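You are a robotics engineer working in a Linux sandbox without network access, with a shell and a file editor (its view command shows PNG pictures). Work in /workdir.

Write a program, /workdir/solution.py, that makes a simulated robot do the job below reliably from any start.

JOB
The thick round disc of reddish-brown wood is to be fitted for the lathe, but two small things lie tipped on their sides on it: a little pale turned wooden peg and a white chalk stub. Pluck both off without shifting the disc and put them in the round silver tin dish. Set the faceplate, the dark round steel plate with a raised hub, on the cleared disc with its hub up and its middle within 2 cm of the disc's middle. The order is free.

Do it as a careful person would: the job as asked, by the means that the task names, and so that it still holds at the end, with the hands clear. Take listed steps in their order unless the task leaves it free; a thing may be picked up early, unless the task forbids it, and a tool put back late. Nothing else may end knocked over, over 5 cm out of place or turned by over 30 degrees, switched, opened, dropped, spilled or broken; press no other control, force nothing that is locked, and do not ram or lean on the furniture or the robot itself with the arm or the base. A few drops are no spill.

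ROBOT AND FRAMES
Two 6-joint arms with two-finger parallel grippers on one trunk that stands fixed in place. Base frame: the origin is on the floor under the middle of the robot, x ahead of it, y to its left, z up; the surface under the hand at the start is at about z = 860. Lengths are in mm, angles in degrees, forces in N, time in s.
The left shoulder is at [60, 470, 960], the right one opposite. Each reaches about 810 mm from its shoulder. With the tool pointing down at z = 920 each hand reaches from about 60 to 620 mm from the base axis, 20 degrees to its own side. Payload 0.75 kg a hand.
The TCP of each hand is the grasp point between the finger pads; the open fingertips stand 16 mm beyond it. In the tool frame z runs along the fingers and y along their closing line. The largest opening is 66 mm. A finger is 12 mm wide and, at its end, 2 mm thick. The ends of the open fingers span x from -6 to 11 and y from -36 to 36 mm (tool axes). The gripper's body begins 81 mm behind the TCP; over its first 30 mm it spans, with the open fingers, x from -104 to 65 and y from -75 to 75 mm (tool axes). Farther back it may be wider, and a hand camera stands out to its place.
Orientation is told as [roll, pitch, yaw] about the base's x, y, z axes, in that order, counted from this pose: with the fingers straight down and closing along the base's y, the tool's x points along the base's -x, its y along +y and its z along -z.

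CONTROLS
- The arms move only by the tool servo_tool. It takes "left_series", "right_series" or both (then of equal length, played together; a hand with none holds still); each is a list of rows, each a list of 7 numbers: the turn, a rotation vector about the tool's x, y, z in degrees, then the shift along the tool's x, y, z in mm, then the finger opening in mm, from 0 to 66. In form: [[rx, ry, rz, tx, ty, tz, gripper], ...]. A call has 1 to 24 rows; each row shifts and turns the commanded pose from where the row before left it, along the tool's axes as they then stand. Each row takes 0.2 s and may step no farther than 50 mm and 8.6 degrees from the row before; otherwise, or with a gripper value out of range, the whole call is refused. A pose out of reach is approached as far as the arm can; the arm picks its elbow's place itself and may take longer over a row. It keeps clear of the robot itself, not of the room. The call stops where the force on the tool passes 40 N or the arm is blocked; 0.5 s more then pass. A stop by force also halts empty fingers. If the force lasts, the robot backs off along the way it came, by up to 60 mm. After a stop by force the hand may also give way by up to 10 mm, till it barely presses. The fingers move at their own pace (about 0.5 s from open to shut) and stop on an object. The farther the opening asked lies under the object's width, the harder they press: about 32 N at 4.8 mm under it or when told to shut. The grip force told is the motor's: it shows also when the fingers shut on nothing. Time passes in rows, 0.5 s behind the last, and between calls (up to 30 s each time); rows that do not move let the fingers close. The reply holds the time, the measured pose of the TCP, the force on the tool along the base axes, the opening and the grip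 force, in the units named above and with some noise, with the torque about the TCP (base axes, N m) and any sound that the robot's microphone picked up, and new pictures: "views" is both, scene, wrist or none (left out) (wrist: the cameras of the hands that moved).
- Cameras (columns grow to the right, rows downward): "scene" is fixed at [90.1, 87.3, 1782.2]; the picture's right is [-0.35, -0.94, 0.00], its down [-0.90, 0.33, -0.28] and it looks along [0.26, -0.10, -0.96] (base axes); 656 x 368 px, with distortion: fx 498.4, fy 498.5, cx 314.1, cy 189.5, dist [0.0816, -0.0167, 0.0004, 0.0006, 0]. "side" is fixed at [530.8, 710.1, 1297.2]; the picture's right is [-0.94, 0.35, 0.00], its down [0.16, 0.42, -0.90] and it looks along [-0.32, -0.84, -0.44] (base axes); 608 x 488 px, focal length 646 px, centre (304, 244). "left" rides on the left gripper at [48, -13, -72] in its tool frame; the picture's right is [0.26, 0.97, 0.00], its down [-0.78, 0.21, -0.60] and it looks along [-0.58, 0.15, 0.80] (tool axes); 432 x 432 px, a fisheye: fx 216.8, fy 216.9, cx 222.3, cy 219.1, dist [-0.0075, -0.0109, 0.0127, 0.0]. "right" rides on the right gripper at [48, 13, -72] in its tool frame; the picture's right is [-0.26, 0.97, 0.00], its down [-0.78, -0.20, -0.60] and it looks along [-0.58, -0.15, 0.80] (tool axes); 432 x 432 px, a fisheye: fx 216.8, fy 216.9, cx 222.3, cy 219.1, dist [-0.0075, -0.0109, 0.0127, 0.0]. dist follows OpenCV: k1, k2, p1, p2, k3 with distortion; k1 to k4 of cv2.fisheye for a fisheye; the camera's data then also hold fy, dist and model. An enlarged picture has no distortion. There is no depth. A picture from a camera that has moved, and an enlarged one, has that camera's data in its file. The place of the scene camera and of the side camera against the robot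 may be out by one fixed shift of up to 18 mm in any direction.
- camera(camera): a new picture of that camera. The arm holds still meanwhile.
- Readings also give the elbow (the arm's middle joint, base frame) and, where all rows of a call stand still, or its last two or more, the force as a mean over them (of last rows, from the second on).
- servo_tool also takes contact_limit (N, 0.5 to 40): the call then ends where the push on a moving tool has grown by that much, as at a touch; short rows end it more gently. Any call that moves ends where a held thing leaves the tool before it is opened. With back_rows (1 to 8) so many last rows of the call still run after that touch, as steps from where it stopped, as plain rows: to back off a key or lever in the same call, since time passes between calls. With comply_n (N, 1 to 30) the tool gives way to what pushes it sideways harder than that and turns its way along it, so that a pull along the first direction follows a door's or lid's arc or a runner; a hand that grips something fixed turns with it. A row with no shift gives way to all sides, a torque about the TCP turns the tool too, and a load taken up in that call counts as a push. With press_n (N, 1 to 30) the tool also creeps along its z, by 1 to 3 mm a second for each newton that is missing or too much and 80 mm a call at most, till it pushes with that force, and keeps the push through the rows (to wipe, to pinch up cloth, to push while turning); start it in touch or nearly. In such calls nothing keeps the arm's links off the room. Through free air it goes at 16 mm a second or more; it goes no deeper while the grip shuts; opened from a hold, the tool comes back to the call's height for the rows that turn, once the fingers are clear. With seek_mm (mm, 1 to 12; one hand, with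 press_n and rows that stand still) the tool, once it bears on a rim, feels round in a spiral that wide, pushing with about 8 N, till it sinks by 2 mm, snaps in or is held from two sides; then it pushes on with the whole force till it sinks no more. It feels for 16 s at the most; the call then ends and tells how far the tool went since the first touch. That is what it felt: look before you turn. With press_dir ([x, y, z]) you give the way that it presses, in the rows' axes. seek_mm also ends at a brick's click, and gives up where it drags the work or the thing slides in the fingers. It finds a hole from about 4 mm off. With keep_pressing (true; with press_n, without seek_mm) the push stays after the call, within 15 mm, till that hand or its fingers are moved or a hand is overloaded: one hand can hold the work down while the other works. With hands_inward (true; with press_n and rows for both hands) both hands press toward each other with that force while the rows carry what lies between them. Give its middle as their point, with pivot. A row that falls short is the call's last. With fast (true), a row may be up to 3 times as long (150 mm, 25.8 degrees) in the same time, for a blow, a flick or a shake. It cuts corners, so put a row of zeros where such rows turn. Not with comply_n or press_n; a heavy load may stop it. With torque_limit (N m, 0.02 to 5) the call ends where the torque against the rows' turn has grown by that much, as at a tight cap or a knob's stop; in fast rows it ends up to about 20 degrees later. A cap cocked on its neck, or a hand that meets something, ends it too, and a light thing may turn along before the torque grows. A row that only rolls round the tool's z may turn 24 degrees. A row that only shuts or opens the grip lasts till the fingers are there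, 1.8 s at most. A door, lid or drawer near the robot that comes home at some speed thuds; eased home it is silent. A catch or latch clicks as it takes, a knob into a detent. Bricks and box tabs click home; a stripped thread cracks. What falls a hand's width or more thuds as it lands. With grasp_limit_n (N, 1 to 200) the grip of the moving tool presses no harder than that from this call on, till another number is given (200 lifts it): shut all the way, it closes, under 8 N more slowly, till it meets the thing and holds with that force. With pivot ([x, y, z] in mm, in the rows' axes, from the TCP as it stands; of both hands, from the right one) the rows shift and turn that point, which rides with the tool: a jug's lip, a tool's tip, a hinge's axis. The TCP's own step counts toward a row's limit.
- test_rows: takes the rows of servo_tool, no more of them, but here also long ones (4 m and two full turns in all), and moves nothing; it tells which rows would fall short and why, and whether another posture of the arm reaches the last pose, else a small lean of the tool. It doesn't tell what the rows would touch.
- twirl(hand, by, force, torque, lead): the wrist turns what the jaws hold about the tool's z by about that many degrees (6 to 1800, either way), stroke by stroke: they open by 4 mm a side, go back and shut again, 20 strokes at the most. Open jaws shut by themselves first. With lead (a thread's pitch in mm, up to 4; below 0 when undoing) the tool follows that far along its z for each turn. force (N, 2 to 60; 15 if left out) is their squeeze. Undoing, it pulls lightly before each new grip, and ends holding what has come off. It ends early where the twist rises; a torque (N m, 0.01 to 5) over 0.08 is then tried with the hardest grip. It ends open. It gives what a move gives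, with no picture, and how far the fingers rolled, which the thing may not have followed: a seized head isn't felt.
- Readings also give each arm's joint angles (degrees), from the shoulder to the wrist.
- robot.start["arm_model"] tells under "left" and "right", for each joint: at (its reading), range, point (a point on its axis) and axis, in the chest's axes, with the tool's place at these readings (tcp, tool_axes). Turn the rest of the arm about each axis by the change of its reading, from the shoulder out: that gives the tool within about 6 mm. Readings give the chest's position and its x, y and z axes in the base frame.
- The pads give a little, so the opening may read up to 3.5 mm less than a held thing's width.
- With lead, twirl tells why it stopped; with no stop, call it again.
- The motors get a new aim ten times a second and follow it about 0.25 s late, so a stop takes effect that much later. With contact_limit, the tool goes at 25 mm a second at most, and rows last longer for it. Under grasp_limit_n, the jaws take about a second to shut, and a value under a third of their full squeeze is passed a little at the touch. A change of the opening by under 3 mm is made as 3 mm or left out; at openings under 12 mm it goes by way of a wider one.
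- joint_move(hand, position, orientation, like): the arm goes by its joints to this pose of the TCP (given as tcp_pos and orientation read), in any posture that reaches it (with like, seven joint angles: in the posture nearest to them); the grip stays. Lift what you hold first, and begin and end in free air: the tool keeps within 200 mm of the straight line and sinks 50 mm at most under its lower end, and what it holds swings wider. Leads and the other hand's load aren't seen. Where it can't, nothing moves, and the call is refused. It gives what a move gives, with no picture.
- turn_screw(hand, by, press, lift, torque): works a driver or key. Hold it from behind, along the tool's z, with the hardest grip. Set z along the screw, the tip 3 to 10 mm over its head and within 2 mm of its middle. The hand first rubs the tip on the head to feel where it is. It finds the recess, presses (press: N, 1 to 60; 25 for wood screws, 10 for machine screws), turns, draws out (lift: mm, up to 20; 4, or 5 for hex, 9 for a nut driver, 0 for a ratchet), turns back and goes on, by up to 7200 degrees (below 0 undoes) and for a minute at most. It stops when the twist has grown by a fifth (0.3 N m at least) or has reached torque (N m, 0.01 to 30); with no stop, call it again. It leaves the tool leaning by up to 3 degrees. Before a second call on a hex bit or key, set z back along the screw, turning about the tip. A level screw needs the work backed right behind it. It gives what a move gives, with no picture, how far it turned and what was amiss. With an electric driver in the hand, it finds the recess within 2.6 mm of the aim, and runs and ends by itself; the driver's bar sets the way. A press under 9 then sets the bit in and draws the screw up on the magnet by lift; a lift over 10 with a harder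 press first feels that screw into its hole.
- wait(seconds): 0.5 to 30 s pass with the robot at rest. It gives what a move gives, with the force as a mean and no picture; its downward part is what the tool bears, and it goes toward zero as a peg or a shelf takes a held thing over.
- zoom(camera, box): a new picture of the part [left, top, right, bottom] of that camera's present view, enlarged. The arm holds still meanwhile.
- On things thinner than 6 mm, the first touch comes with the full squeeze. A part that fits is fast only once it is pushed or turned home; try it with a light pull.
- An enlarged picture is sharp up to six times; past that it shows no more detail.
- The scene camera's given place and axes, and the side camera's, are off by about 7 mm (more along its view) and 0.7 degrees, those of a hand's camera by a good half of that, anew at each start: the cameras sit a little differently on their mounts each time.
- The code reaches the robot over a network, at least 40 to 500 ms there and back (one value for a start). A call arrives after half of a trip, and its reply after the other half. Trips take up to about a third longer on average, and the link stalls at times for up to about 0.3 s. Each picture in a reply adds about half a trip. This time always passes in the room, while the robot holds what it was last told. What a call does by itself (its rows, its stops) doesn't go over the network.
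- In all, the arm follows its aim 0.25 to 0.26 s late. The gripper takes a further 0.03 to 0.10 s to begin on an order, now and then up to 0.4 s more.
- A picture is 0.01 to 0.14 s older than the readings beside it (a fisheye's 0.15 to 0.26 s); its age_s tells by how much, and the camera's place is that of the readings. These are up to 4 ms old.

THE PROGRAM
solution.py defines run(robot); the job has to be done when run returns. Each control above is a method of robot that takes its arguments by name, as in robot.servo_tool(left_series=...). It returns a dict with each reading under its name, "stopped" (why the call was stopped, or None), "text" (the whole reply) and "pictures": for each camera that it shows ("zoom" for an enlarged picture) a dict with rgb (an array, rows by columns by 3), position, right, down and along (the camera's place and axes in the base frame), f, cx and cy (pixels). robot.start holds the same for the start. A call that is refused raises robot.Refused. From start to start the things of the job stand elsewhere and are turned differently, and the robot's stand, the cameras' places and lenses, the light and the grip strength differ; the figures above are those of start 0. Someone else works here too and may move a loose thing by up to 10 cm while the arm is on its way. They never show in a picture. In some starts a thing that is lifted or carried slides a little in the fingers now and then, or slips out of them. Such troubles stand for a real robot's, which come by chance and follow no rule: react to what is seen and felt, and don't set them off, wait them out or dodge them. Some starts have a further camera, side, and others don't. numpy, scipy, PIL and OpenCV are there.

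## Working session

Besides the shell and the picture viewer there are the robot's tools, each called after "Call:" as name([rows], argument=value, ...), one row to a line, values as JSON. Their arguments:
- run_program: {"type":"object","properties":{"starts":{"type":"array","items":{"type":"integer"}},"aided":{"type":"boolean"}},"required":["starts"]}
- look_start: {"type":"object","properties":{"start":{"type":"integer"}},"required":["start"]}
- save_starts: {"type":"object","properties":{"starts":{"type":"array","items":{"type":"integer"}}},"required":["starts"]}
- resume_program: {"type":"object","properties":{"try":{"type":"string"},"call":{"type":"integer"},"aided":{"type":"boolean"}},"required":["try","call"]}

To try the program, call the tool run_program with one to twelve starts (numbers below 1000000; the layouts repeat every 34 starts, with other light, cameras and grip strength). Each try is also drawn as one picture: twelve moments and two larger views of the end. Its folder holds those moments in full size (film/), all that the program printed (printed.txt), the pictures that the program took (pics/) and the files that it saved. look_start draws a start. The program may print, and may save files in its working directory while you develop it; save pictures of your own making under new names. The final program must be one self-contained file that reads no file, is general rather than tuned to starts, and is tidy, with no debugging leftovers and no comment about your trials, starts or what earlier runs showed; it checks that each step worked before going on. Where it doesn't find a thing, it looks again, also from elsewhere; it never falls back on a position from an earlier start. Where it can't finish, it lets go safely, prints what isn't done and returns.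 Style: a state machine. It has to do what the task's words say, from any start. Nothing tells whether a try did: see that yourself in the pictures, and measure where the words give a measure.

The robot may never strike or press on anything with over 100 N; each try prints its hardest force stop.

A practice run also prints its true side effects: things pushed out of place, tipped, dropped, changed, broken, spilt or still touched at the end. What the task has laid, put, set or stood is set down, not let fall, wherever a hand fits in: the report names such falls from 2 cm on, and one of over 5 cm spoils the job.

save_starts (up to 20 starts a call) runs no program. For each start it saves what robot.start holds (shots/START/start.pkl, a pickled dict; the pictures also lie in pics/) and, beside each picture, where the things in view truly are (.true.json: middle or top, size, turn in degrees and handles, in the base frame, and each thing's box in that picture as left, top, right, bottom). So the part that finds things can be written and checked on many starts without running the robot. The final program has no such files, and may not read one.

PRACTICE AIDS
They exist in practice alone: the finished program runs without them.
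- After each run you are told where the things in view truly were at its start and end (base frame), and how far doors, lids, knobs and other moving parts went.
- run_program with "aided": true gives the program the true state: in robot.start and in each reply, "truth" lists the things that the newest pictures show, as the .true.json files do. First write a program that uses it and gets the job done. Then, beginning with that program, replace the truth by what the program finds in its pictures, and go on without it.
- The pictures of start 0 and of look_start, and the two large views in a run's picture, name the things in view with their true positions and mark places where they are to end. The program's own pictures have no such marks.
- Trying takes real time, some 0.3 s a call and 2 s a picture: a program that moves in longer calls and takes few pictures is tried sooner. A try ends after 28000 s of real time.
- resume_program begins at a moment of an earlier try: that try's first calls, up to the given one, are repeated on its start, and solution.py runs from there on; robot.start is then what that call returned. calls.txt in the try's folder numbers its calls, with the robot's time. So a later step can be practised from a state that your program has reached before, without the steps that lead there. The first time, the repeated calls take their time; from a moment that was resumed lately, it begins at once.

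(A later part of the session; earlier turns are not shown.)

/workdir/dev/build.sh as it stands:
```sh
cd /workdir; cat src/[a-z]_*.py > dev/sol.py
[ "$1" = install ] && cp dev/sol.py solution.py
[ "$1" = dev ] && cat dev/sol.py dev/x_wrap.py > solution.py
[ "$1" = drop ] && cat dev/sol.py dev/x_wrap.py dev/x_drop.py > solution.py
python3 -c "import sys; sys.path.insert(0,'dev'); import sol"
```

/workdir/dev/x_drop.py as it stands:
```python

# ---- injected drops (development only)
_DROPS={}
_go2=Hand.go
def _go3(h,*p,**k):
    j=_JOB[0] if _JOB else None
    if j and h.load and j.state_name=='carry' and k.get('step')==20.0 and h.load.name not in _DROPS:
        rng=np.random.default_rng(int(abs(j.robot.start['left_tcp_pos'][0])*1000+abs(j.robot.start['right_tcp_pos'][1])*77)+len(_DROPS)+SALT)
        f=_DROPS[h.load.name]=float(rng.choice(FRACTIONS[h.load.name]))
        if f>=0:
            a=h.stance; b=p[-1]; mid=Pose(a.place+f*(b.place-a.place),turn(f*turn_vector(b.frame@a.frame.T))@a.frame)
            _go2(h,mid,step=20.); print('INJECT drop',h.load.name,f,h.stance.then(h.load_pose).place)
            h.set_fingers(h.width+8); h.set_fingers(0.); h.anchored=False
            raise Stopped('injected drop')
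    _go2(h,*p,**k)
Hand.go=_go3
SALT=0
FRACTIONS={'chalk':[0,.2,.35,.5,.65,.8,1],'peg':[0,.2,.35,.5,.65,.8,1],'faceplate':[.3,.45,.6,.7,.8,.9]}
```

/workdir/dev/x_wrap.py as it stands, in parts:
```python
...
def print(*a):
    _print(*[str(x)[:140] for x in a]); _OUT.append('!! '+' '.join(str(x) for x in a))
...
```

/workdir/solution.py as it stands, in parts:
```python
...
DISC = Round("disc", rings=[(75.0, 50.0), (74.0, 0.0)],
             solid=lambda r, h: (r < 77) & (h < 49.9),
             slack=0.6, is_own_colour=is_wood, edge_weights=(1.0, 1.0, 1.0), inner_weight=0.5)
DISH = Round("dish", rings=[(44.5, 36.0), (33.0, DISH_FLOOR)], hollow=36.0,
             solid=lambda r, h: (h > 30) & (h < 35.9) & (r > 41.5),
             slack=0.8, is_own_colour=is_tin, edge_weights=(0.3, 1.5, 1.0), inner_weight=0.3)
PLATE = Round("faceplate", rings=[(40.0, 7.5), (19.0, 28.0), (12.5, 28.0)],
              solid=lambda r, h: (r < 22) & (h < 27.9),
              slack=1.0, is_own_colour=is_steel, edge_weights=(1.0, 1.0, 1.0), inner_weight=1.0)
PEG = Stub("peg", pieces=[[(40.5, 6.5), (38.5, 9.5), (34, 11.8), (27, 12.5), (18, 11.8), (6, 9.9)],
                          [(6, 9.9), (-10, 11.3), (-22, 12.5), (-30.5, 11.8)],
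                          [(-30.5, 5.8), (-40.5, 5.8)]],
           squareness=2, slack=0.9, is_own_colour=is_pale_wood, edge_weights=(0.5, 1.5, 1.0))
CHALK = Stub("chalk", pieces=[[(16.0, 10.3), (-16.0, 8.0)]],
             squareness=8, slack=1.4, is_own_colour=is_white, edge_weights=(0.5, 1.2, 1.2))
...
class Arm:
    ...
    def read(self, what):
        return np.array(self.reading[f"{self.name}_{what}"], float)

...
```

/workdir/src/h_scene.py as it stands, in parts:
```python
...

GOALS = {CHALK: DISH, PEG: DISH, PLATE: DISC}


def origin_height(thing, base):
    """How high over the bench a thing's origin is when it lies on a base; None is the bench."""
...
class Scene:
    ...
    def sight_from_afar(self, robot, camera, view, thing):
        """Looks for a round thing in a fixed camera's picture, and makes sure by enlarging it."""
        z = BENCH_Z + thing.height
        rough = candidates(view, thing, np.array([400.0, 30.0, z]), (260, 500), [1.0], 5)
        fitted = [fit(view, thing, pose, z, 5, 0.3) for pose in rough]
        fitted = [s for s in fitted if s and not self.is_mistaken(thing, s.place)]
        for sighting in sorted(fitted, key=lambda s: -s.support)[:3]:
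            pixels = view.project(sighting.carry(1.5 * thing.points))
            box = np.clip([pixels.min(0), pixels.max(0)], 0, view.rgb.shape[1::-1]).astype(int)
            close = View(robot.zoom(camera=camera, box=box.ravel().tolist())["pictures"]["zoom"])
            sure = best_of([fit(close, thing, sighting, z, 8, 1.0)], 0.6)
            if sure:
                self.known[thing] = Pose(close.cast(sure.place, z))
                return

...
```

```bash
cd /workdir && python3 - <<'E'
import glob,re
for f in sorted(glob.glob('runs/01[236]_*/trace.txt')+glob.glob('runs/021_*/trace.txt')):
    cur=None; rows={}
    for l in open(f):
        m=re.match(r'\[\d+\] (\w+) (\w+)',l)
        if m: cur=m.group(2)
        if l.startswith('  load'):
            m=re.match(r'  load (\S+) shift \[(.*?)\] axis \[(.*?)\] was \[(.*?)\]',l)
            sh=[float(x) for x in m.group(2).split()]; a=[float(x) for x in m.group(3).split()]; w=[float(x) for x in m.group(4).split()]
            import numpy as np
            ang=np.degrees(np.arccos(np.clip(np.dot(a,w)/np.linalg.norm(a)/np.linalg.norm(w),-1,1)))
            rows.setdefault(cur,[]).append((m.group(1)[:4],round(float(np.linalg.norm(sh)),1),round(float(ang))))
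    print(f.split('/')[1][:12], ' | '.join(k[:3]+' '+' '.join(f'{s}:{d}mm/{a}°' for s,d,a in v) for k,v in rows.items() if k=='faceplate'), '| peg max', max((d for s,d,a in rows.get('peg',[(0,0,0)]))), max((a if a<90 else 180-a for s,d,a in rows.get('peg',[(0,0,0)]))))
E
```

```text
012_start1 fac 0.78:1.7mm/0° 0.78:0.1mm/0° 0.75:0.3mm/1° | peg max 1.5 2
012_start3 fac 0.99:0.5mm/1° 1.00:0.1mm/0° None:0.0mm/0° | peg max 1.4 2
012_start4 fac 0.98:4.0mm/1° 0.99:0.0mm/0° None:0.0mm/0° | peg max 1.0 2
012_start8 fac 1.00:0.9mm/0° 0.99:0.1mm/0° None:0.0mm/0° | peg max 0.8 2
013_start13 fac 0.97:0.8mm/1° 0.96:0.1mm/0° None:0.0mm/0° | peg max 1.3 1
013_start14 fac 0.97:1.8mm/0° 1.00:0.2mm/0° None:0.0mm/0° | peg max 1.1 3
013_start15 fac 0.98:0.9mm/0° 1.00:0.1mm/0° None:0.0mm/0° | peg max 1.5 1
013_start16 fac 0.99:3.6mm/2° 0.99:0.2mm/0° None:0.0mm/0° | peg max 0.9 3
013_start17 fac 0.97:0.8mm/1° 0.96:0.3mm/2° None:0.0mm/0° | peg max 1.1 3
013_start18 fac 0.99:0.7mm/0° 0.97:0.1mm/0° None:0.0mm/0° | peg max 0.6 1
013_start19 fac 0.95:9.7mm/2° 0.95:0.2mm/0° None:0.0mm/0° | peg max 0.5 1
013_start20 fac 0.94:0.9mm/1° 0.97:0.1mm/0° None:0.0mm/0° | peg max 0.9 1
013_start21 fac 0.98:0.5mm/0° 1.00:0.1mm/0° None:0.0mm/0° | peg max 3.6 3
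013_start22 fac 0.94:2.0mm/1° 0.95:0.1mm/0° None:0.0mm/0° | peg max 2.0 2
013_start23 fac 0.98:0.5mm/1° 0.97:0.1mm/0° None:0.0mm/0° | peg max 1.7 2
013_start24 fac 0.96:1.2mm/1° 0.95:0.1mm/0° None:0.0mm/0° | peg max 0.8 1
016_start33 fac 0.99:0.8mm/1° 1.00:0.1mm/0° 0.76:1.3mm/9° | peg max 1.3 2
016_start34 fac 0.99:0.7mm/0° 1.00:0.1mm/0° None:0.0mm/0° | peg max 1.2 2
016_start35 fac 1.00:1.1mm/0° 1.00:0.1mm/0° None:0.0mm/0° | peg max 0.5 1
016_start36 fac 0.96:7.4mm/0° 0.97:0.3mm/0° 0.91:0.7mm/1° | peg max 1.5 2
016_start37 fac 0.99:0.7mm/1° 1.00:0.2mm/0° 0.77:1.7mm/8° | peg max 2.8 1
016_start38 fac 0.99:0.9mm/1° 0.99:0.1mm/0° 0.77:1.3mm/8° | peg max 1.4 2
016_start39 fac 0.99:1.2mm/1° 0.95:0.2mm/0° 0.96:0.2mm/1° | peg max 1.3 3
016_start40 fac 0.97:1.4mm/0° 0.99:0.3mm/0° 0.76:2.3mm/4° | peg max 3.2 2
016_start41 fac 0.99:0.9mm/0° 0.97:0.0mm/0° 0.76:1.1mm/9° | peg max 1.4 2
016_start42 fac 1.00:0.5mm/1° 1.00:0.2mm/0° 0.78:1.4mm/8° | peg max 1.1 2
016_start43 fac 0.97:1.0mm/1° 0.93:0.2mm/0° None:0.0mm/0° | peg max 2.0 2
016_start44 fac 0.97:1.1mm/1° 0.99:0.1mm/0° 0.75:1.5mm/8° | peg max 1.8 2
021_start105 fac 0.99:0.4mm/0° 1.00:0.1mm/0° 0.77:1.8mm/7° | peg max 2.7 2
021_start112 fac 0.97:0.9mm/1° 0.98:0.2mm/0° 0.78:1.3mm/8° | peg max 2.2 2
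021_start113 fac 0.98:0.8mm/1° 0.98:0.1mm/0° None:0.0mm/0° | peg max 0.6 2
021_start114 fac 0.97:0.9mm/0° 0.97:0.1mm/0° None:0.0mm/0° | peg max 1.3 2
021_start115 fac 0.97:0.7mm/0° 0.97:0.1mm/0° 0.76:0.9mm/10° | peg max 0.8 1
021_start116 fac 0.97:1.2mm/1° 0.99:0.1mm/0° 0.76:1.4mm/9° | peg max 1.0 1
021_start117 fac 0.98:0.7mm/0° 0.99:0.1mm/0° 0.77:1.3mm/8° | peg max 1.6 3
021_start118 fac 0.98:4.2mm/1° 0.97:0.1mm/0° None:0.0mm/0° | peg max 1.4 1
021_start119 fac 0.99:0.9mm/1° 1.00:0.0mm/0° 0.78:1.7mm/9° | peg max 1.7 2
021_start120 fac 0.99:1.0mm/0° 1.00:0.2mm/0° 0.76:1.3mm/8° | peg max 1.5 1
021_start121 fac 0.98:1.3mm/0° 0.96:0.2mm/0° 0.97:0.2mm/0° | peg max 0.7 1
021_start139 fac 1.00:0.6mm/0° 1.00:0.1mm/0° 0.81:1.6mm/7° | peg max 2.0 1
```

```bash
cd /workdir && for r in 012_start4 013_start16 013_start19 016_start36 021_start118 021_start119; do echo == $r; awk '/grasp faceplate/{p=1} p' runs/$r/trace.txt | grep -E "^\[|load|!!|miss|STOP" | cut -c1-170; done; ls runs | tail -22 | tr '\n' ' '; echo; sed -n 70,82p runs/017_start101/calls.txt
```

```text
== 012_start4
[64] grasp faceplate left t=114 w=66.0
[65] carry faceplate left t=115 w=36.9
  call 66 STOP stopped in row 7 (left hand): the held thing left the tool; the commanded pose is now the measured one
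!! In state carry: stopped in row 7 (left hand): the held thing left the tool; the commanded pose is now the measured one
[66] recover faceplate left t=118 w=0.0
[71] search faceplate left t=125 w=66.0
[73] choose faceplate left t=128 w=66.0
[73] find faceplate left t=128 w=66.0
[75] reach faceplate left t=130 w=66.0
  miss [-0.8  0.7  0.4] F [ 0.6 -2.9  7.2] az -10 lean 24
[82] grasp faceplate left t=141 w=66.0
[83] carry faceplate left t=142 w=36.6
  load 0.98/0.85 shift [1.1 0.3 3.8] axis [-22.3  -0.  -52.8] was [-23.5   0.2 -52.2]
[86] lower faceplate left t=149 w=35.9
  load 0.99/0.85 shift [-0. -0. -0.] axis [-22.2  -0.  -52.8] was [-22.3  -0.  -52.8]
  miss [-1.4  1.2 -3.4] F [  7.7 -12.8  13.9] az -53 lean 23
  load None shift [0. 0. 0.] axis [-22.2  -0.  -52.8] was [-22.2  -0.  -52.8]
[91] release faceplate left t=156 w=35.9
[94] confirm faceplate left t=162 w=66.0
[95] choose faceplate left t=163 w=66.0
[95] finish faceplate left t=163 w=66.0
== 013_start16
[64] grasp faceplate left t=135 w=65.9
[65] carry faceplate left t=138 w=35.8
  load 0.99/0.79 shift [1.4 0.1 3.3] axis [-25.    0.4 -51.6] was [-23.    0.1 -52.5]
[68] lower faceplate left t=144 w=35.8
  load 0.99/0.79 shift [-0.  -0.2 -0. ] axis [-25.    0.4 -51.6] was [-25.    0.4 -51.6]
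  miss [ 1.1  0.6 -4. ] F [ 2.9 -3.1  9.9] az -56 lean 26
  load None shift [0. 0. 0.] axis [-25.    0.4 -51.6] was [-25.    0.4 -51.6]
[73] release faceplate left t=153 w=35.8
[76] confirm faceplate left t=159 w=65.9
[77] choose faceplate left t=160 w=65.9
[77] finish faceplate left t=160 w=65.9
== 013_start19
[65] grasp faceplate left t=105 w=66.0
[66] carry faceplate left t=107 w=37.5
  load 0.95/0.92 shift [4.6 0.2 8.5] axis [-29.8   0.1 -48.9] was [-28.2  -0.3 -49.9]
[69] lower faceplate left t=114 w=36.0
  load 0.95/0.92 shift [-0.1  0.1  0.2] axis [-29.6   0.1 -49.1] was [-29.8   0.1 -48.9]
  miss [-0.5  3.2 -3.2] F [ 5.9 -6.5 14.2] az -56 lean 31
  load None shift [0. 0. 0.] axis [-29.6   0.1 -49.1] was [-29.6   0.1 -49.1]
[74] release faceplate left t=120 w=36.0
[77] confirm faceplate left t=125 w=66.0
[78] choose faceplate left t=126 w=66.0
[78] finish faceplate left t=126 w=66.0
== 016_start36
[64] grasp faceplate left t=127 w=65.9
[65] carry faceplate left t=129 w=35.9
  call 67 STOP stopped in row 7 (left hand): the held thing left the tool; the commanded pose is now the measured one
!! In state carry: stopped in row 7 (left hand): the held thing left the tool; the commanded pose is now the measured one
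[67] recover faceplate left t=134 w=0.0
[72] search faceplate left t=142 w=65.9
[74] choose faceplate left t=145 w=65.9
[74] find faceplate left t=145 w=65.9
[76] reach faceplate left t=148 w=65.9
  miss [0.6 0.4 0.6] F [ 1.2 -2.2  6.3] az -18 lean 24
[83] grasp faceplate left t=161 w=65.9
[84] carry faceplate left t=163 w=37.0
  call 85 STOP stopped in row 7 (left hand): the held thing left the tool; the commanded pose is now the measured one
!! In state carry: stopped in row 7 (left hand): the held thing left the tool; the commanded pose is now the measured one
[85] recover faceplate left t=166 w=0.0
[90] search faceplate left t=173 w=65.9
[92] choose faceplate left t=177 w=65.9
[92] find faceplate left t=177 w=65.9
[94] reach faceplate left t=180 w=65.9
  miss [-0.2  0.9 -0.4] F [-6.2  9.5  2.2] az -18 lean 24
[101] grasp faceplate left t=191 w=65.9
[102] carry faceplate left t=193 w=35.9
  load 0.96/0.83 shift [2.6 0.3 6.9] axis [-22.9   0.3 -52.5] was [-22.9   0.  -52.5]
[105] lower faceplate left t=200 w=35.9
  load 0.97/0.83 shift [-0.3  0.   0.1] axis [-22.9   0.  -52.5] was [-22.9   0.3 -52.5]
  miss [-2.   0.1 -2.1] F [ 13.9 -18.9   5.4] az -59 lean 24
  load 0.91/0.77 shift [ 0.5 -0.2 -0.4] axis [-24.    0.7 -52. ] was [-22.9   0.  -52.5]
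[110] release faceplate left t=208 w=35.9
[113] confirm faceplate left t=214 w=65.9
[114] choose faceplate left t=215 w=65.9
[114] finish faceplate left t=215 w=65.9
== 021_start118
[64] grasp faceplate left t=102 w=66.0
[65] carry faceplate left t=104 w=36.0
  load 0.98/0.83 shift [0.9 0.4 4.1] axis [-22.8  -0.1 -52.6] was [-23.2   0.2 -52.4]
[68] lower faceplate left t=109 w=36.0
  load 0.97/0.83 shift [0.  0.1 0. ] axis [-22.9   0.  -52.5] was [-22.8  -0.1 -52.6]
  miss [-0.6 -0.1 -6.8] F [ 1.  -1.5  2.7] az -56 lean 24
  load None shift [0. 0. 0.] axis [-22.9   0.  -52.5] was [-22.9   0.  -52.5]
[73] release faceplate left t=116 w=36.0
[76] confirm faceplate left t=120 w=66.0
[77] choose faceplate left t=121 w=66.0
[77] finish faceplate left t=121 w=66.0
== 021_start119
[63] grasp faceplate left t=105 w=65.9
[64] carry faceplate left t=106 w=37.1
  load 0.99/0.75 shift [-0.5  0.4  0.6] axis [-22.7   0.2 -52.6] was [-23.2   0.3 -52.4]
[67] lower faceplate left t=112 w=37.1
  load 1.00/0.75 shift [0. 0. 0.] axis [-22.7   0.2 -52.6] was [-22.7   0.2 -52.6]
  miss [-0.8  1.2 -3.7] F [ 14.4 -20.8   3.1] az -58 lean 24
  load 0.78/0.70 shift [ 1.  -0.2 -1.3] axis [-14.4   0.8 -55.5] was [-22.7   0.2 -52.6]
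[72] release faceplate left t=118 w=37.1
[75] confirm faceplate left t=124 w=65.9
[76] choose faceplate left t=125 w=65.9
[76] finish faceplate left t=125 w=65.9
017_start106 017_start107 017_start108 017_start109 017_start110 017_start111 018_start101 018_start105 019_start101 020_start101 021_start105 021_start112 021_start113 021_start114 021_start115 021_start116 021_start117 021_start118 021_start119 021_start120 021_start121 021_start139 
70 109.1 s servo_tool
71 109.9 s servo_tool
72 111.6 s servo_tool
73 113.0 s servo_tool
74 113.7 s servo_tool
75 115.7 s servo_tool
76 117.7 s servo_tool
77 120.9 s servo_tool
78 121.8 s servo_tool
79 123.0 s servo_tool
80 125.0 s servo_tool
81 126.2 s servo_tool
82 127.0 s joint_move
```

```bash
cd /workdir && python3 - <<'E'
import re
p='src/h_scene.py'; s=open(p).read()
s=s.replace("GOALS = {CHALK: DISH, PEG: DISH, PLATE: DISC}\n","GOALS = {CHALK: DISH, PEG: DISH, PLATE: DISC}\n# The part of the bench that the arms can work on: its middle, and how far it spreads from there.\nWORKSPACE_MIDDLE, WORKSPACE_HALF = (400.0, 30.0), (260.0, 500.0)\n")
s=s.replace("np.array([400.0, 30.0, z]), (260, 500), [1.0], 5)","np.r_[WORKSPACE_MIDDLE, z], WORKSPACE_HALF, [1.0], 5)")
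open(p,'w').write(s)
E
sh dev/build.sh install && diff dev/sol_v4.py solution.py; awk 'length>105' solution.py | wc -l; python3 -m pyflakes solution.py 2>&1 | head -3; python3 -c "import ast;ast.parse(open('solution.py').read())"; grep -nE "open\(|pickle|truth|imwrite|print\(" solution.py; cp solution.py dev/sol_v5.py
```

```text
914a915,916
> # The part of the bench that the arms can work on: its middle, and how far it spreads from there.
> WORKSPACE_MIDDLE, WORKSPACE_HALF = (400.0, 30.0), (260.0, 500.0)
1001c1003
<         rough = candidates(view, thing, np.array([400.0, 30.0, z]), (260, 500), [1.0], 5)
---
>         rough = candidates(view, thing, np.r_[WORKSPACE_MIDDLE, z], WORKSPACE_HALF, [1.0], 5)
0
python3.13: No module named pyflakes
1140:                print(f"In state {state.__name__}: {trouble}")
1380:        print(f"The {self.sought.name} is nowhere to be seen.")
1402:                print(f"Not done: the {thing.name} was not seen in its place at the {goal.name}.")
```

Call:
run_program(starts=[122,123,124,125,126,127,128,129,130,131,132,133])

```text
start 122: the program ran to its end; ended at 178 s after 96 calls; force stops 0; side effects: none; picture: runs/022_start122/film.png
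truly, at the start (base frame, mm): small turned peg middle [400.0, -1.0, 922.0], turned -90.0 degrees; tin dish middle [423.0, -169.0, 878.0], turned -76.0 degrees; chalk stub middle [335.0, 0.0, 920.0], turned -90.0 degrees; lathe faceplate middle [377.0, 159.0, 874.0], turned -89.0 degrees; cherry bowl blank middle [370.0, 0.0, 885.0], turned -90.0 degrees; maple blank middle [600.0, -80.0, 880.0], turned 2.0 degrees; speed dial middle [532.0, 394.0, 967.0], turned to 0.0 degrees (shut 0.0, open 270.0); cherry blank middle [605.0, -155.0, 880.0], turned -3.0 degrees; pencil middle [600.0, -230.0, 864.0], turned -5.0 degrees; lathe switch middle [537.0, 442.0, 965.0], turned to -16.0 degrees (shut -16.0, open 16.0)
truly, at the end (base frame, mm): small turned peg middle [427.0, -175.0, 888.0], turned -104.0 degrees; tin dish middle [423.0, -169.0, 878.0], turned -75.0 degrees; chalk stub middle [406.0, -172.0, 874.0], turned -82.0 degrees; lathe faceplate middle [373.0, 0.0, 924.0], turned -129.0 degrees; cherry bowl blank middle [370.0, 0.0, 885.0], turned -90.0 degrees; lathe switch middle [537.0, 442.0, 965.0], turned to -16.0 degrees (shut -16.0, open 16.0); speed dial middle [532.0, 394.0, 967.0], turned to 0.0 degrees (shut 0.0, open 270.0); caliper slider middle [556.0, -441.0, 864.0], slid to -0.0 (shut 0.0, open 120.0); clump of shavings before the tailstock middle [558.0, 578.0, 869.0], turned -90.0 degrees; sliding caliper middle [564.0, -380.0, 863.0], turned 90.0 degrees; tailstock screw handwheel middle [649.0, 510.0, 1129.0], turned to -0.0 degrees (shut 0.0, open 360.0); tool rest base lever middle [554.0, 739.0, 1000.0], turned to -0.0 degrees (shut 0.0, open 60.0); tool rest post lever middle [587.0, 726.0, 1060.0], turned to 0.0 degrees (shut 0.0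, open 70.0); tailstock middle [655.0, 617.0, 1068.0], slid to 0.0 (shut 0.0, open 200.0); clump of shavings on the lathe bed by the tailstoc middle [619.0, 709.0, 1014.0], turned -90.0 degrees; tool rest middle [601.0, 754.0, 1104.0], turned to -0.0 degrees (shut -60.0, open 60.0)
truly, parts that move: speed dial turns from 0 (shut) to 270 (open) degrees: 0 at the start, 0 to 0 on the way, 0 at the end; lathe switch turns from -16 (shut) to 16 (open) degrees: -16 at the start, -16 to -16 on the way, -16 at the end; caliper slider slides from 0 (shut) to 120 (open) mm: -0 at the start, -0 to -0 on the way, -0 at the end; tailstock screw handwheel turns from 0 (shut) to 360 (open) degrees: -0 at the start, -0 to -0 on the way, -0 at the end; tool rest base lever turns from 0 (shut) to 60 (open) degrees: -0 at the start, -0 to -0 on the way, -0 at the end; tool rest post lever turns from 0 (shut) to 70 (open) degrees: 0 at the start, 0 to 0 on the way, 0 at the end; tailstock slides from 0 (shut) to 200 (open) mm: 0 at the start, 0 to 0 on the way, 0 at the end; tool rest turns from -60 (shut) to 60 (open) degrees: -0 at the start, -0 to -0 on the way, -0 at the end
In state carry: stopped in row 7 (left hand): the held thing left the tool; the commanded pose is now the measured one

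start 123: the program ran to its end; ended at 138 s after 78 calls; force stops 0; side effects: none; picture: runs/022_start123/film.png
truly, at the start (base frame, mm): small turned peg middle [450.0, 49.0, 922.0], turned -90.0 degrees; tin dish middle [390.0, -264.0, 878.0], turned -94.0 degrees; chalk stub middle [385.0, 50.0, 920.0], turned -90.0 degrees; lathe faceplate middle [429.0, 209.0, 874.0], turned -170.0 degrees; cherry bowl blank middle [420.0, 50.0, 885.0], turned -90.0 degrees
truly, at the end (base frame, mm): small turned peg middle [395.0, -273.0, 888.0], turned -108.0 degrees; tin dish middle [390.0, -264.0, 878.0], turned -94.0 degrees; chalk stub middle [374.0, -268.0, 874.0], turned -84.0 degrees; lathe faceplate middle [421.0, 50.0, 924.0], turned 153.0 degrees; cherry bowl blank middle [420.0, 50.0, 885.0], turned -90.0 degrees; speed dial middle [582.0, 444.0, 967.0], turned to 0.0 degrees (shut 0.0, open 270.0); lathe switch middle [588.0, 491.0, 965.0], turned to -16.0 degrees (shut -16.0, open 16.0); caliper slider middle [605.0, -391.0, 864.0], slid to -0.0 (shut 0.0, open 120.0); clump of shavings before the tailstock middle [608.0, 628.0, 869.0], turned -90.0 degrees; sliding caliper middle [614.0, -330.0, 863.0], turned 90.0 degrees; tailstock screw handwheel middle [700.0, 560.0, 1129.0], turned to -0.0 degrees (shut 0.0, open 360.0); tool rest base lever middle [604.0, 789.0, 1000.0], turned to -0.0 degrees (shut 0.0, open 60.0)
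truly, parts that move: caliper slider slides from 0 (shut) to 120 (open) mm: -0 at the start, -0 to -0 on the way, -0 at the end; speed dial turns from 0 (shut) to 270 (open) degrees: 0 at the start, 0 to 0 on the way, 0 at the end; lathe switch turns from -16 (shut) to 16 (open) degrees: -16 at the start, -16 to -16 on the way, -16 at the end; tailstock screw handwheel turns from 0 (shut) to 360 (open) degrees: -0 at the start, -0 to -0 on the way, -0 at the end; tool rest base lever turns from 0 (shut) to 60 (open) degrees: -0 at the start, -0 to -0 on the way, -0 at the end

start 124: the program ran to its end; ended at 153 s after 85 calls; force stops 0; side effects: none; picture: runs/022_start124/film.png
truly, at the start (base frame, mm): small turned peg middle [400.0, -1.0, 922.0], turned -90.0 degrees; tin dish middle [374.0, -265.0, 878.0], turned 179.0 degrees; chalk stub middle [335.0, 0.0, 920.0], turned -90.0 degrees; lathe faceplate middle [341.0, 201.0, 874.0], turned 117.0 degrees; cherry bowl blank middle [370.0, 0.0, 885.0], turned -90.0 degrees; cherry blank middle [605.0, -155.0, 880.0], turned -3.0 degrees; maple blank middle [600.0, -80.0, 880.0], turned 2.0 degrees; pencil middle [600.0, -230.0, 864.0], turned -5.0 degrees; sliding caliper middle [564.0, -380.0, 863.0], turned 90.0 degrees; caliper slider middle [555.0, -441.0, 864.0], slid to -0.0 (shut 0.0, open 120.0)
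truly, at the end (base frame, mm): small turned peg middle [382.0, -271.0, 888.0], turned -87.0 degrees; tin dish middle [374.0, -265.0, 878.0], turned 179.0 degrees; chalk stub middle [357.0, -268.0, 874.0], turned -91.0 degrees; lathe faceplate middle [370.0, -3.0, 924.0], turned 75.0 degrees; cherry bowl blank middle [370.0, 0.0, 885.0], turned -90.0 degrees; caliper slider middle [555.0, -441.0, 864.0], slid to -0.0 (shut 0.0, open 120.0); sliding caliper middle [564.0, -380.0, 863.0], turned 90.0 degrees; half-inch copper pipe middle [615.0, -395.0, 868.0], turned -89.0 degrees
truly, parts that move: caliper slider slides from 0 (shut) to 120 (open) mm: -0 at the start, -0 to -0 on the way, -0 at the end; lathe switch turns from -16 (shut) to 16 (open) degrees: -16 at the start, -16 to -16 on the way, -16 at the end; speed dial turns from 0 (shut) to 270 (open) degrees: 0 at the start, 0 to 0 on the way, 0 at the end; tool rest base lever turns from 0 (shut) to 60 (open) degrees: -0 at the start, -0 to -0 on the way, -0 at the end; tailstock screw handwheel turns from 0 (shut) to 360 (open) degrees: -0 at the start, -0 to -0 on the way, -0 at the end; tool rest post lever turns from 0 (shut) to 70 (open) degrees: 0 at the start, 0 to 0 on the way, 0 at the end; tailstock slides from 0 (shut) to 200 (open) mm: 0 at the start, 0 to 0 on the way, 0 at the end
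In state reach: the faceplate has moved

start 125: the program ran to its end; ended at 163 s after 96 calls; force stops 0; side effects: none; picture: runs/022_start125/film.png
truly, at the start (base frame, mm): small turned peg middle [400.0, -1.0, 922.0], turned -90.0 degrees; tin dish middle [431.0, -159.0, 878.0], turned -113.0 degrees; chalk stub middle [335.0, 0.0, 920.0], turned -90.0 degrees; lathe faceplate middle [269.0, 285.0, 874.0], turned -114.0 degrees; cherry bowl blank middle [370.0, 0.0, 885.0], turned -90.0 degrees; maple blank middle [600.0, -80.0, 880.0], turned 2.0 degrees; cherry blank middle [605.0, -155.0, 880.0], turned -3.0 degrees; speed dial middle [532.0, 394.0, 967.0], turned to 0.0 degrees (shut 0.0, open 270.0); pencil middle [600.0, -230.0, 864.0], turned -5.0 degrees; lathe switch middle [538.0, 441.0, 965.0], turned to -16.0 degrees (shut -16.0, open 16.0)
truly, at the end (base frame, mm): small turned peg middle [439.0, -165.0, 888.0], turned -84.0 degrees; tin dish middle [429.0, -160.0, 878.0], turned -113.0 degrees; chalk stub middle [415.0, -166.0, 874.0], turned -85.0 degrees; lathe faceplate middle [371.0, 1.0, 924.0], turned -166.0 degrees; cherry bowl blank middle [370.0, 0.0, 885.0], turned -90.0 degrees; lathe switch middle [538.0, 441.0, 965.0], turned to -16.0 degrees (shut -16.0, open 16.0); speed dial middle [532.0, 394.0, 967.0], turned to 0.0 degrees (shut 0.0, open 270.0); caliper slider middle [555.0, -441.0, 864.0], slid to -0.0 (shut 0.0, open 120.0); clump of shavings before the tailstock middle [558.0, 578.0, 869.0], turned -90.0 degrees; sliding caliper middle [564.0, -380.0, 863.0], turned 90.0 degrees; tailstock screw handwheel middle [650.0, 510.0, 1129.0], turned to -0.0 degrees (shut 0.0, open 360.0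); tool rest base lever middle [554.0, 739.0, 1000.0], turned to -0.0 degrees (shut 0.0, open 60.0); tool rest post lever middle [587.0, 726.0, 1060.0], turned to 0.0 degrees (shut 0.0, open 70.0); tailstock middle [655.0, 616.0, 1068.0], slid to 0.0 (shut 0.0, open 200.0); clump of shavings on the lathe bed by the tailstoc middle [619.0, 709.0, 1014.0], turned -90.0 degrees; tool rest middle [601.0, 754.0, 1104.0], turned to -0.0 degrees (shut -60.0, open 60.0)
truly, parts that move: speed dial turns from 0 (shut) to 270 (open) degrees: 0 at the start, 0 to 0 on the way, 0 at the end; lathe switch turns from -16 (shut) to 16 (open) degrees: -16 at the start, -16 to -16 on the way, -16 at the end; tool rest base lever turns from 0 (shut) to 60 (open) degrees: -0 at the start, -0 to -0 on the way, -0 at the end; tailstock screw handwheel turns from 0 (shut) to 360 (open) degrees: -0 at the start, -0 to -0 on the way, -0 at the end; tool rest post lever turns from 0 (shut) to 70 (open) degrees: 0 at the start, 0 to 0 on the way, 0 at the end; tailstock slides from 0 (shut) to 200 (open) mm: 0 at the start, 0 to 0 on the way, 0 at the end; tool rest turns from -60 (shut) to 60 (open) degrees: -0 at the start, -0 to -0 on the way, -0 at the end; tool rest post slides from 0 (shut) to 22 (open) mm: -0 at the start, -0 to -0 on the way, -0 at the end
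In state carry: stopped in row 7 (left hand): the held thing left the tool; the commanded pose is now the measured one

start 126: the program ran to its end; ended at 128 s after 78 calls; force stops 0; side effects: none; picture: runs/022_start126/film.png
truly, at the start (base frame, mm): small turned peg middle [400.0, -1.0, 922.0], turned -90.0 degrees; tin dish middle [335.0, -236.0, 878.0], turned -140.0 degrees; chalk stub middle [335.0, 0.0, 920.0], turned -90.0 degrees; lathe faceplate middle [354.0, 194.0, 874.0], turned 54.0 degrees; cherry bowl blank middle [370.0, 0.0, 885.0], turned -90.0 degrees; maple blank middle [600.0, -80.0, 880.0], turned 2.0 degrees; speed dial middle [532.0, 394.0, 967.0], turned to 0.0 degrees (shut 0.0, open 270.0); cherry blank middle [605.0, -155.0, 880.0], turned -3.0 degrees; pencil middle [600.0, -230.0, 864.0], turned -5.0 degrees; lathe switch middle [537.0, 442.0, 965.0], turned to -16.0 degrees (shut -16.0, open 16.0)
truly, at the end (base frame, mm): small turned peg middle [340.0, -242.0, 888.0], turned -91.0 degrees; tin dish middle [333.0, -235.0, 878.0], turned -139.0 degrees; chalk stub middle [318.0, -236.0, 874.0], turned -86.0 degrees; lathe faceplate middle [372.0, 1.0, 924.0], turned 13.0 degrees; cherry bowl blank middle [370.0, 0.0, 885.0], turned -90.0 degrees; lathe switch middle [537.0, 442.0, 965.0], turned to -16.0 degrees (shut -16.0, open 16.0); speed dial middle [532.0, 394.0, 967.0], turned to 0.0 degrees (shut 0.0, open 270.0); caliper slider middle [556.0, -441.0, 864.0], slid to -0.0 (shut 0.0, open 120.0); clump of shavings before the tailstock middle [558.0, 578.0, 869.0], turned -90.0 degrees; sliding caliper middle [564.0, -380.0, 863.0], turned 90.0 degrees; half-inch copper pipe middle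 [615.0, -395.0, 868.0], turned -89.0 degrees
truly, parts that move: speed dial turns from 0 (shut) to 270 (open) degrees: 0 at the start, 0 to 0 on the way, 0 at the end; lathe switch turns from -16 (shut) to 16 (open) degrees: -16 at the start, -16 to -16 on the way, -16 at the end; caliper slider slides from 0 (shut) to 120 (open) mm: -0 at the start, -0 to -0 on the way, -0 at the end; tailstock screw handwheel turns from 0 (shut) to 360 (open) degrees: -0 at the start, -0 to -0 on the way, -0 at the end; tool rest base lever turns from 0 (shut) to 60 (open) degrees: -0 at the start, -0 to -0 on the way, -0 at the end; tool rest post lever turns from 0 (shut) to 70 (open) degrees: 0 at the start, 0 to 0 on the way, 0 at the end; tailstock slides from 0 (shut) to 200 (open) mm: 0 at the start, 0 to 0 on the way, 0 at the end; tool rest turns from -60 (shut) to 60 (open) degrees: -0 at the start, -0 to -0 on the way, -0 at the end

start 127: the program ran to its end; ended at 136 s after 78 calls; force stops 0; side effects: none; picture: runs/022_start127/film.png
truly, at the start (base frame, mm): small turned peg middle [450.0, 49.0, 922.0], turned -90.0 degrees; tin dish middle [323.0, -247.0, 878.0], turned -57.0 degrees; chalk stub middle [385.0, 50.0, 920.0], turned -90.0 degrees; lathe faceplate middle [369.0, 364.0, 874.0], turned 43.0 degrees; cherry bowl blank middle [420.0, 50.0, 885.0], turned -90.0 degrees; spindle gouge middle [761.0, 187.0, 877.0], turned -1.0 degrees; cherry blank middle [655.0, -105.0, 880.0], turned -3.0 degrees; maple blank middle [650.0, -30.0, 880.0], turned 2.0 degrees; pencil middle [650.0, -180.0, 864.0], turned -5.0 degrees
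truly, at the end (base frame, mm): small turned peg middle [331.0, -253.0, 888.0], turned -81.0 degrees; tin dish middle [323.0, -247.0, 878.0], turned -57.0 degrees; chalk stub middle [308.0, -253.0, 874.0], turned -77.0 degrees; lathe faceplate middle [418.0, 48.0, 924.0], turned 0.0 degrees; cherry bowl blank middle [420.0, 50.0, 885.0], turned -90.0 degrees; caliper slider middle [606.0, -391.0, 864.0], slid to -0.0 (shut 0.0, open 120.0); sliding caliper middle [614.0, -330.0, 863.0], turned 90.0 degrees; tailstock screw handwheel middle [699.0, 560.0, 1129.0], turned to -0.0 degrees (shut 0.0, open 360.0)
truly, parts that move: caliper slider slides from 0 (shut) to 120 (open) mm: -0 at the start, -0 to -0 on the way, -0 at the end; tailstock screw handwheel turns from 0 (shut) to 360 (open) degrees: -0 at the start, -0 to -0 on the way, -0 at the end; speed dial turns from 0 (shut) to 270 (open) degrees: 0 at the start, 0 to 0 on the way, 0 at the end; lathe switch turns from -16 (shut) to 16 (open) degrees: -16 at the start, -16 to -16 on the way, -16 at the end; tool rest base lever turns from 0 (shut) to 60 (open) degrees: -0 at the start, -0 to -0 on the way, -0 at the end

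start 128: the program ran to its end; ended at 134 s after 78 calls; force stops 0; side effects: none; picture: runs/022_start128/film.png
truly, at the start (base frame, mm): small turned peg middle [400.0, 49.0, 922.0], turned -90.0 degrees; tin dish middle [287.0, -142.0, 878.0], turned 62.0 degrees; chalk stub middle [335.0, 50.0, 920.0], turned -90.0 degrees; lathe faceplate middle [366.0, 354.0, 874.0], turned -13.0 degrees; cherry bowl blank middle [370.0, 50.0, 885.0], turned -90.0 degrees; speed dial middle [532.0, 444.0, 967.0], turned to 0.0 degrees (shut 0.0, open 270.0); maple blank middle [600.0, -30.0, 880.0], turned 2.0 degrees; cherry blank middle [605.0, -105.0, 880.0], turned -3.0 degrees; pencil middle [600.0, -180.0, 864.0], turned -5.0 degrees; lathe switch middle [538.0, 491.0, 965.0], turned to -16.0 degrees (shut -16.0, open 16.0); sliding caliper middle [564.0, -330.0, 863.0], turned 90.0 degrees
truly, at the end (base frame, mm): small turned peg middle [294.0, -150.0, 888.0], turned -99.0 degrees; tin dish middle [287.0, -142.0, 878.0], turned 62.0 degrees; chalk stub middle [271.0, -141.0, 874.0], turned -89.0 degrees; lathe faceplate middle [371.0, 50.0, 924.0], turned -51.0 degrees; cherry bowl blank middle [370.0, 50.0, 885.0], turned -90.0 degrees; speed dial middle [532.0, 444.0, 967.0], turned to 0.0 degrees (shut 0.0, open 270.0); lathe switch middle [538.0, 491.0, 965.0], turned to -16.0 degrees (shut -16.0, open 16.0); caliper slider middle [555.0, -391.0, 864.0], slid to -0.0 (shut 0.0, open 120.0); clump of shavings before the tailstock middle [558.0, 628.0, 869.0], turned -90.0 degrees; sliding caliper middle [564.0, -330.0, 863.0], turned 90.0 degrees; half-inch copper pipe middle [615.0, -345.0, 868.0], turned -89.0 degrees
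truly, parts that move: speed dial turns from 0 (shut) to 270 (open) degrees: 0 at the start, 0 to 0 on the way, 0 at the end; lathe switch turns from -16 (shut) to 16 (open) degrees: -16 at the start, -16 to -16 on the way, -16 at the end; caliper slider slides from 0 (shut) to 120 (open) mm: -0 at the start, -0 to -0 on the way, -0 at the end; tailstock screw handwheel turns from 0 (shut) to 360 (open) degrees: -0 at the start, -0 to -0 on the way, -0 at the end; tool rest base lever turns from 0 (shut) to 60 (open) degrees: -0 at the start, -0 to -0 on the way, -0 at the end; tailstock slides from 0 (shut) to 200 (open) mm: 0 at the start, 0 to 0 on the way, 0 at the end; tool rest post lever turns from 0 (shut) to 70 (open) degrees: 0 at the start, 0 to 0 on the way, 0 at the end; tool rest turns from -60 (shut) to 60 (open) degrees: -0 at the start, -0 to -0 on the way, -0 at the end

start 129: the program ran to its end; ended at 155 s after 77 calls; force stops 0; side effects: none; picture: runs/022_start129/film.png
truly, at the start (base frame, mm): small turned peg middle [400.0, 49.0, 922.0], turned -90.0 degrees; tin dish middle [315.0, -247.0, 878.0], turned -62.0 degrees; chalk stub middle [335.0, 50.0, 920.0], turned -90.0 degrees; lathe faceplate middle [319.0, 244.0, 874.0], turned 63.0 degrees; cherry bowl blank middle [370.0, 50.0, 885.0], turned -90.0 degrees; maple blank middle [600.0, -30.0, 880.0], turned 2.0 degrees; cherry blank middle [605.0, -105.0, 880.0], turned -3.0 degrees; pencil middle [600.0, -180.0, 864.0], turned -5.0 degrees; spindle gouge middle [711.0, 187.0, 877.0], turned -1.0 degrees; sliding caliper middle [564.0, -330.0, 863.0], turned 90.0 degrees
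truly, at the end (base frame, mm): small turned peg middle [323.0, -252.0, 888.0], turned -83.0 degrees; tin dish middle [313.0, -247.0, 878.0], turned -61.0 degrees; chalk stub middle [298.0, -250.0, 874.0], turned -83.0 degrees; lathe faceplate middle [371.0, 52.0, 924.0], turned 24.0 degrees; cherry bowl blank middle [370.0, 50.0, 885.0], turned -90.0 degrees; caliper slider middle [555.0, -391.0, 864.0], slid to -0.0 (shut 0.0, open 120.0); sliding caliper middle [564.0, -330.0, 863.0], turned 90.0 degrees; half-inch copper pipe middle [615.0, -345.0, 868.0], turned -89.0 degrees
truly, parts that move: caliper slider slides from 0 (shut) to 120 (open) mm: -0 at the start, -0 to -0 on the way, -0 at the end; speed dial turns from 0 (shut) to 270 (open) degrees: 0 at the start, 0 to 0 on the way, 0 at the end; lathe switch turns from -16 (shut) to 16 (open) degrees: -16 at the start, -16 to -16 on the way, -16 at the end; tailstock screw handwheel turns from 0 (shut) to 360 (open) degrees: -0 at the start, -0 to -0 on the way, -0 at the end; tool rest base lever turns from 0 (shut) to 60 (open) degrees: -0 at the start, -0 to -0 on the way, -0 at the end; tailstock slides from 0 (shut) to 200 (open) mm: 0 at the start, 0 to 0 on the way, 0 at the end; tool rest post lever turns from 0 (shut) to 70 (open) degrees: 0 at the start, 0 to 0 on the way, 0 at the end

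start 130: the program ran to its end; ended at 165 s after 79 calls; force stops 0; side effects: none; picture: runs/022_start130/film.png
truly, at the start (base frame, mm): small turned peg middle [450.0, 49.0, 922.0], turned -90.0 degrees; tin dish middle [426.0, -208.0, 878.0], turned -46.0 degrees; chalk stub middle [385.0, 50.0, 920.0], turned -90.0 degrees; lathe faceplate middle [351.0, 337.0, 874.0], turned 136.0 degrees; cherry bowl blank middle [420.0, 50.0, 885.0], turned -90.0 degrees; cherry blank middle [655.0, -105.0, 880.0], turned -3.0 degrees; maple blank middle [650.0, -30.0, 880.0], turned 2.0 degrees; pencil middle [650.0, -180.0, 864.0], turned -5.0 degrees
truly, at the end (base frame, mm): small turned peg middle [436.0, -212.0, 888.0], turned -74.0 degrees; tin dish middle [426.0, -208.0, 878.0], turned -46.0 degrees; chalk stub middle [410.0, -214.0, 874.0], turned -84.0 degrees; lathe faceplate middle [419.0, 50.0, 924.0], turned 96.0 degrees; cherry bowl blank middle [420.0, 50.0, 885.0], turned -90.0 degrees; speed dial middle [582.0, 444.0, 967.0], turned to 0.0 degrees (shut 0.0, open 270.0); lathe switch middle [587.0, 492.0, 965.0], turned to -16.0 degrees (shut -16.0, open 16.0); caliper slider middle [606.0, -391.0, 864.0], slid to -0.0 (shut 0.0, open 120.0); clump of shavings before the tailstock middle [608.0, 628.0, 869.0], turned -90.0 degrees; sliding caliper middle [614.0, -330.0, 863.0], turned 90.0 degrees; tailstock screw handwheel middle [699.0, 560.0, 1129.0], turned to -0.0 degrees (shut 0.0, open 360.0); tool rest base lever middle [604.0, 789.0, 1000.0], turned to -0.0 degrees (shut 0.0, open 60.0)
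truly, parts that move: caliper slider slides from 0 (shut) to 120 (open) mm: -0 at the start, -0 to -0 on the way, -0 at the end; speed dial turns from 0 (shut) to 270 (open) degrees: 0 at the start, 0 to 0 on the way, 0 at the end; lathe switch turns from -16 (shut) to 16 (open) degrees: -16 at the start, -16 to -16 on the way, -16 at the end; tailstock screw handwheel turns from 0 (shut) to 360 (open) degrees: -0 at the start, -0 to -0 on the way, -0 at the end; tool rest base lever turns from 0 (shut) to 60 (open) degrees: -0 at the start, -0 to -0 on the way, -0 at the end; tool rest post lever turns from 0 (shut) to 70 (open) degrees: 0 at the start, 0 to 0 on the way, 0 at the end

start 131: the program ran to its end; ended at 127 s after 78 calls; force stops 0; side effects: none; picture: runs/022_start131/film.png
truly, at the start (base frame, mm): small turned peg middle [400.0, -51.0, 922.0], turned -90.0 degrees; tin dish middle [379.0, -212.0, 878.0], turned 142.0 degrees; chalk stub middle [335.0, -50.0, 920.0], turned -90.0 degrees; lathe faceplate middle [326.0, 117.0, 874.0], turned -27.0 degrees; cherry bowl blank middle [370.0, -50.0, 885.0], turned -90.0 degrees; maple blank middle [600.0, -130.0, 880.0], turned 2.0 degrees; cherry blank middle [605.0, -205.0, 880.0], turned -3.0 degrees; speed dial middle [532.0, 344.0, 967.0], turned to 0.0 degrees (shut 0.0, open 270.0); pencil middle [600.0, -280.0, 864.0], turned -5.0 degrees; sliding caliper middle [564.0, -430.0, 863.0], turned 90.0 degrees; spindle gouge middle [711.0, 87.0, 877.0], turned -1.0 degrees
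truly, at the end (base frame, mm): small turned peg middle [388.0, -218.0, 888.0], turned -83.0 degrees; tin dish middle [379.0, -212.0, 878.0], turned 142.0 degrees; chalk stub middle [365.0, -215.0, 874.0], turned -83.0 degrees; lathe faceplate middle [371.0, -51.0, 924.0], turned -62.0 degrees; cherry bowl blank middle [370.0, -50.0, 885.0], turned -90.0 degrees; speed dial middle [532.0, 344.0, 967.0], turned to 0.0 degrees (shut 0.0, open 270.0); caliper slider middle [555.0, -491.0, 864.0], slid to -0.0 (shut 0.0, open 120.0); sliding caliper middle [564.0, -430.0, 863.0], turned 90.0 degrees; half-inch copper pipe middle [615.0, -445.0, 868.0], turned -89.0 degrees
truly, parts that move: speed dial turns from 0 (shut) to 270 (open) degrees: 0 at the start, 0 to 0 on the way, 0 at the end; caliper slider slides from 0 (shut) to 120 (open) mm: -0 at the start, -0 to -0 on the way, -0 at the end; tailstock slides from 0 (shut) to 200 (open) mm: 0 at the start, 0 to 0 on the way, 0 at the end; lathe switch turns from -16 (shut) to 16 (open) degrees: -16 at the start, -16 to -16 on the way, -16 at the end; tool rest base lever turns from 0 (shut) to 60 (open) degrees: -0 at the start, -0 to -0 on the way, -0 at the end; tool rest post lever turns from 0 (shut) to 70 (open) degrees: 0 at the start, 0 to 0 on the way, 0 at the end; tailstock screw handwheel turns from 0 (shut) to 360 (open) degrees: -0 at the start, -0 to -0 on the way, -0 at the end; tool rest turns from -60 (shut) to 60 (open) degrees: -0 at the start, -0 to -0 on the way, -0 at the end

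start 132: the program ran to its end; ended at 148 s after 79 calls; force stops 0; side effects: none; picture: runs/022_start132/film.png
truly, at the start (base frame, mm): small turned peg middle [400.0, 49.0, 922.0], turned -90.0 degrees; tin dish middle [319.0, -154.0, 878.0], turned 39.0 degrees; chalk stub middle [335.0, 50.0, 920.0], turned -90.0 degrees; lathe faceplate middle [369.0, 342.0, 874.0], turned -81.0 degrees; cherry bowl blank middle [370.0, 50.0, 885.0], turned -90.0 degrees; maple blank middle [600.0, -30.0, 880.0], turned 2.0 degrees; cherry blank middle [605.0, -105.0, 880.0], turned -3.0 degrees; spindle gouge middle [711.0, 187.0, 877.0], turned -1.0 degrees; pencil middle [600.0, -180.0, 864.0], turned -5.0 degrees; parting tool middle [711.0, 119.0, 877.0], turned 1.0 degrees; roughing gouge middle [711.0, 255.0, 877.0], turned 2.0 degrees
truly, at the end (base frame, mm): small turned peg middle [327.0, -159.0, 888.0], turned -78.0 degrees; tin dish middle [318.0, -154.0, 878.0], turned 39.0 degrees; chalk stub middle [303.0, -160.0, 874.0], turned -80.0 degrees; lathe faceplate middle [371.0, 49.0, 924.0], turned -130.0 degrees; cherry bowl blank middle [370.0, 50.0, 885.0], turned -90.0 degrees; caliper slider middle [556.0, -391.0, 864.0], slid to -0.0 (shut 0.0, open 120.0); sliding caliper middle [564.0, -330.0, 863.0], turned 90.0 degrees; half-inch copper pipe middle [615.0, -345.0, 868.0], turned -89.0 degrees
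truly, parts that move: caliper slider slides from 0 (shut) to 120 (open) mm: -0 at the start, -0 to -0 on the way, -0 at the end; speed dial turns from 0 (shut) to 270 (open) degrees: 0 at the start, 0 to 0 on the way, 0 at the end; lathe switch turns from -16 (shut) to 16 (open) degrees: -16 at the start, -16 to -16 on the way, -16 at the end; tailstock screw handwheel turns from 0 (shut) to 360 (open) degrees: -0 at the start, -0 to -0 on the way, -0 at the end; tool rest base lever turns from 0 (shut) to 60 (open) degrees: -0 at the start, -0 to -0 on the way, -0 at the end; tailstock slides from 0 (shut) to 200 (open) mm: 0 at the start, 0 to 0 on the way, 0 at the end; tool rest post lever turns from 0 (shut) to 70 (open) degrees: 0 at the start, 0 to 0 on the way, 0 at the end; tool rest turns from -60 (shut) to 60 (open) degrees: -0 at the start, -0 to -0 on the way, -0 at the end

start 133: the program ran to its end; ended at 128 s after 78 calls; force stops 0; side effects: none; picture: runs/022_start133/film.png
truly, at the start (base frame, mm): small turned peg middle [400.0, -1.0, 922.0], turned -90.0 degrees; tin dish middle [360.0, -251.0, 878.0], turned 92.0 degrees; chalk stub middle [335.0, 0.0, 920.0], turned -90.0 degrees; lathe faceplate middle [417.0, 307.0, 874.0], turned -98.0 degrees; cherry bowl blank middle [370.0, 0.0, 885.0], turned -90.0 degrees; maple blank middle [600.0, -80.0, 880.0], turned 2.0 degrees; cherry blank middle [605.0, -155.0, 880.0], turned -3.0 degrees; speed dial middle [532.0, 394.0, 967.0], turned to 0.0 degrees (shut 0.0, open 270.0); pencil middle [600.0, -230.0, 864.0], turned -5.0 degrees; lathe switch middle [537.0, 442.0, 965.0], turned to -16.0 degrees (shut -16.0, open 16.0)
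truly, at the end (base frame, mm): small turned peg middle [369.0, -256.0, 888.0], turned -76.0 degrees; tin dish middle [360.0, -251.0, 878.0], turned 92.0 degrees; chalk stub middle [343.0, -256.0, 874.0], turned -82.0 degrees; lathe faceplate middle [371.0, -1.0, 924.0], turned -145.0 degrees; cherry bowl blank middle [370.0, 0.0, 885.0], turned -90.0 degrees; caliper slider middle [556.0, -441.0, 864.0], slid to -0.0 (shut 0.0, open 120.0); sliding caliper middle [564.0, -380.0, 863.0], turned 90.0 degrees; half-inch copper pipe middle [615.0, -395.0, 868.0], turned -89.0 degrees
truly, parts that move: speed dial turns from 0 (shut) to 270 (open) degrees: 0 at the start, 0 to 0 on the way, 0 at the end; lathe switch turns from -16 (shut) to 16 (open) degrees: -16 at the start, -16 to -16 on the way, -16 at the end; caliper slider slides from 0 (shut) to 120 (open) mm: -0 at the start, -0 to -0 on the way, -0 at the end; tailstock slides from 0 (shut) to 200 (open) mm: 0 at the start, 0 to 0 on the way, 0 at the end; tailstock screw handwheel turns from 0 (shut) to 360 (open) degrees: -0 at the start, -0 to -0 on the way, -0 at the end; tool rest post lever turns from 0 (shut) to 70 (open) degrees: 0 at the start, 0 to 0 on the way, 0 at the end; tool rest base lever turns from 0 (shut) to 60 (open) degrees: -0 at the start, -0 to -0 on the way, -0 at the end
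```

```bash
cd /workdir; cmp solution.py dev/sol_v5.py && echo same
```

```text
same
```

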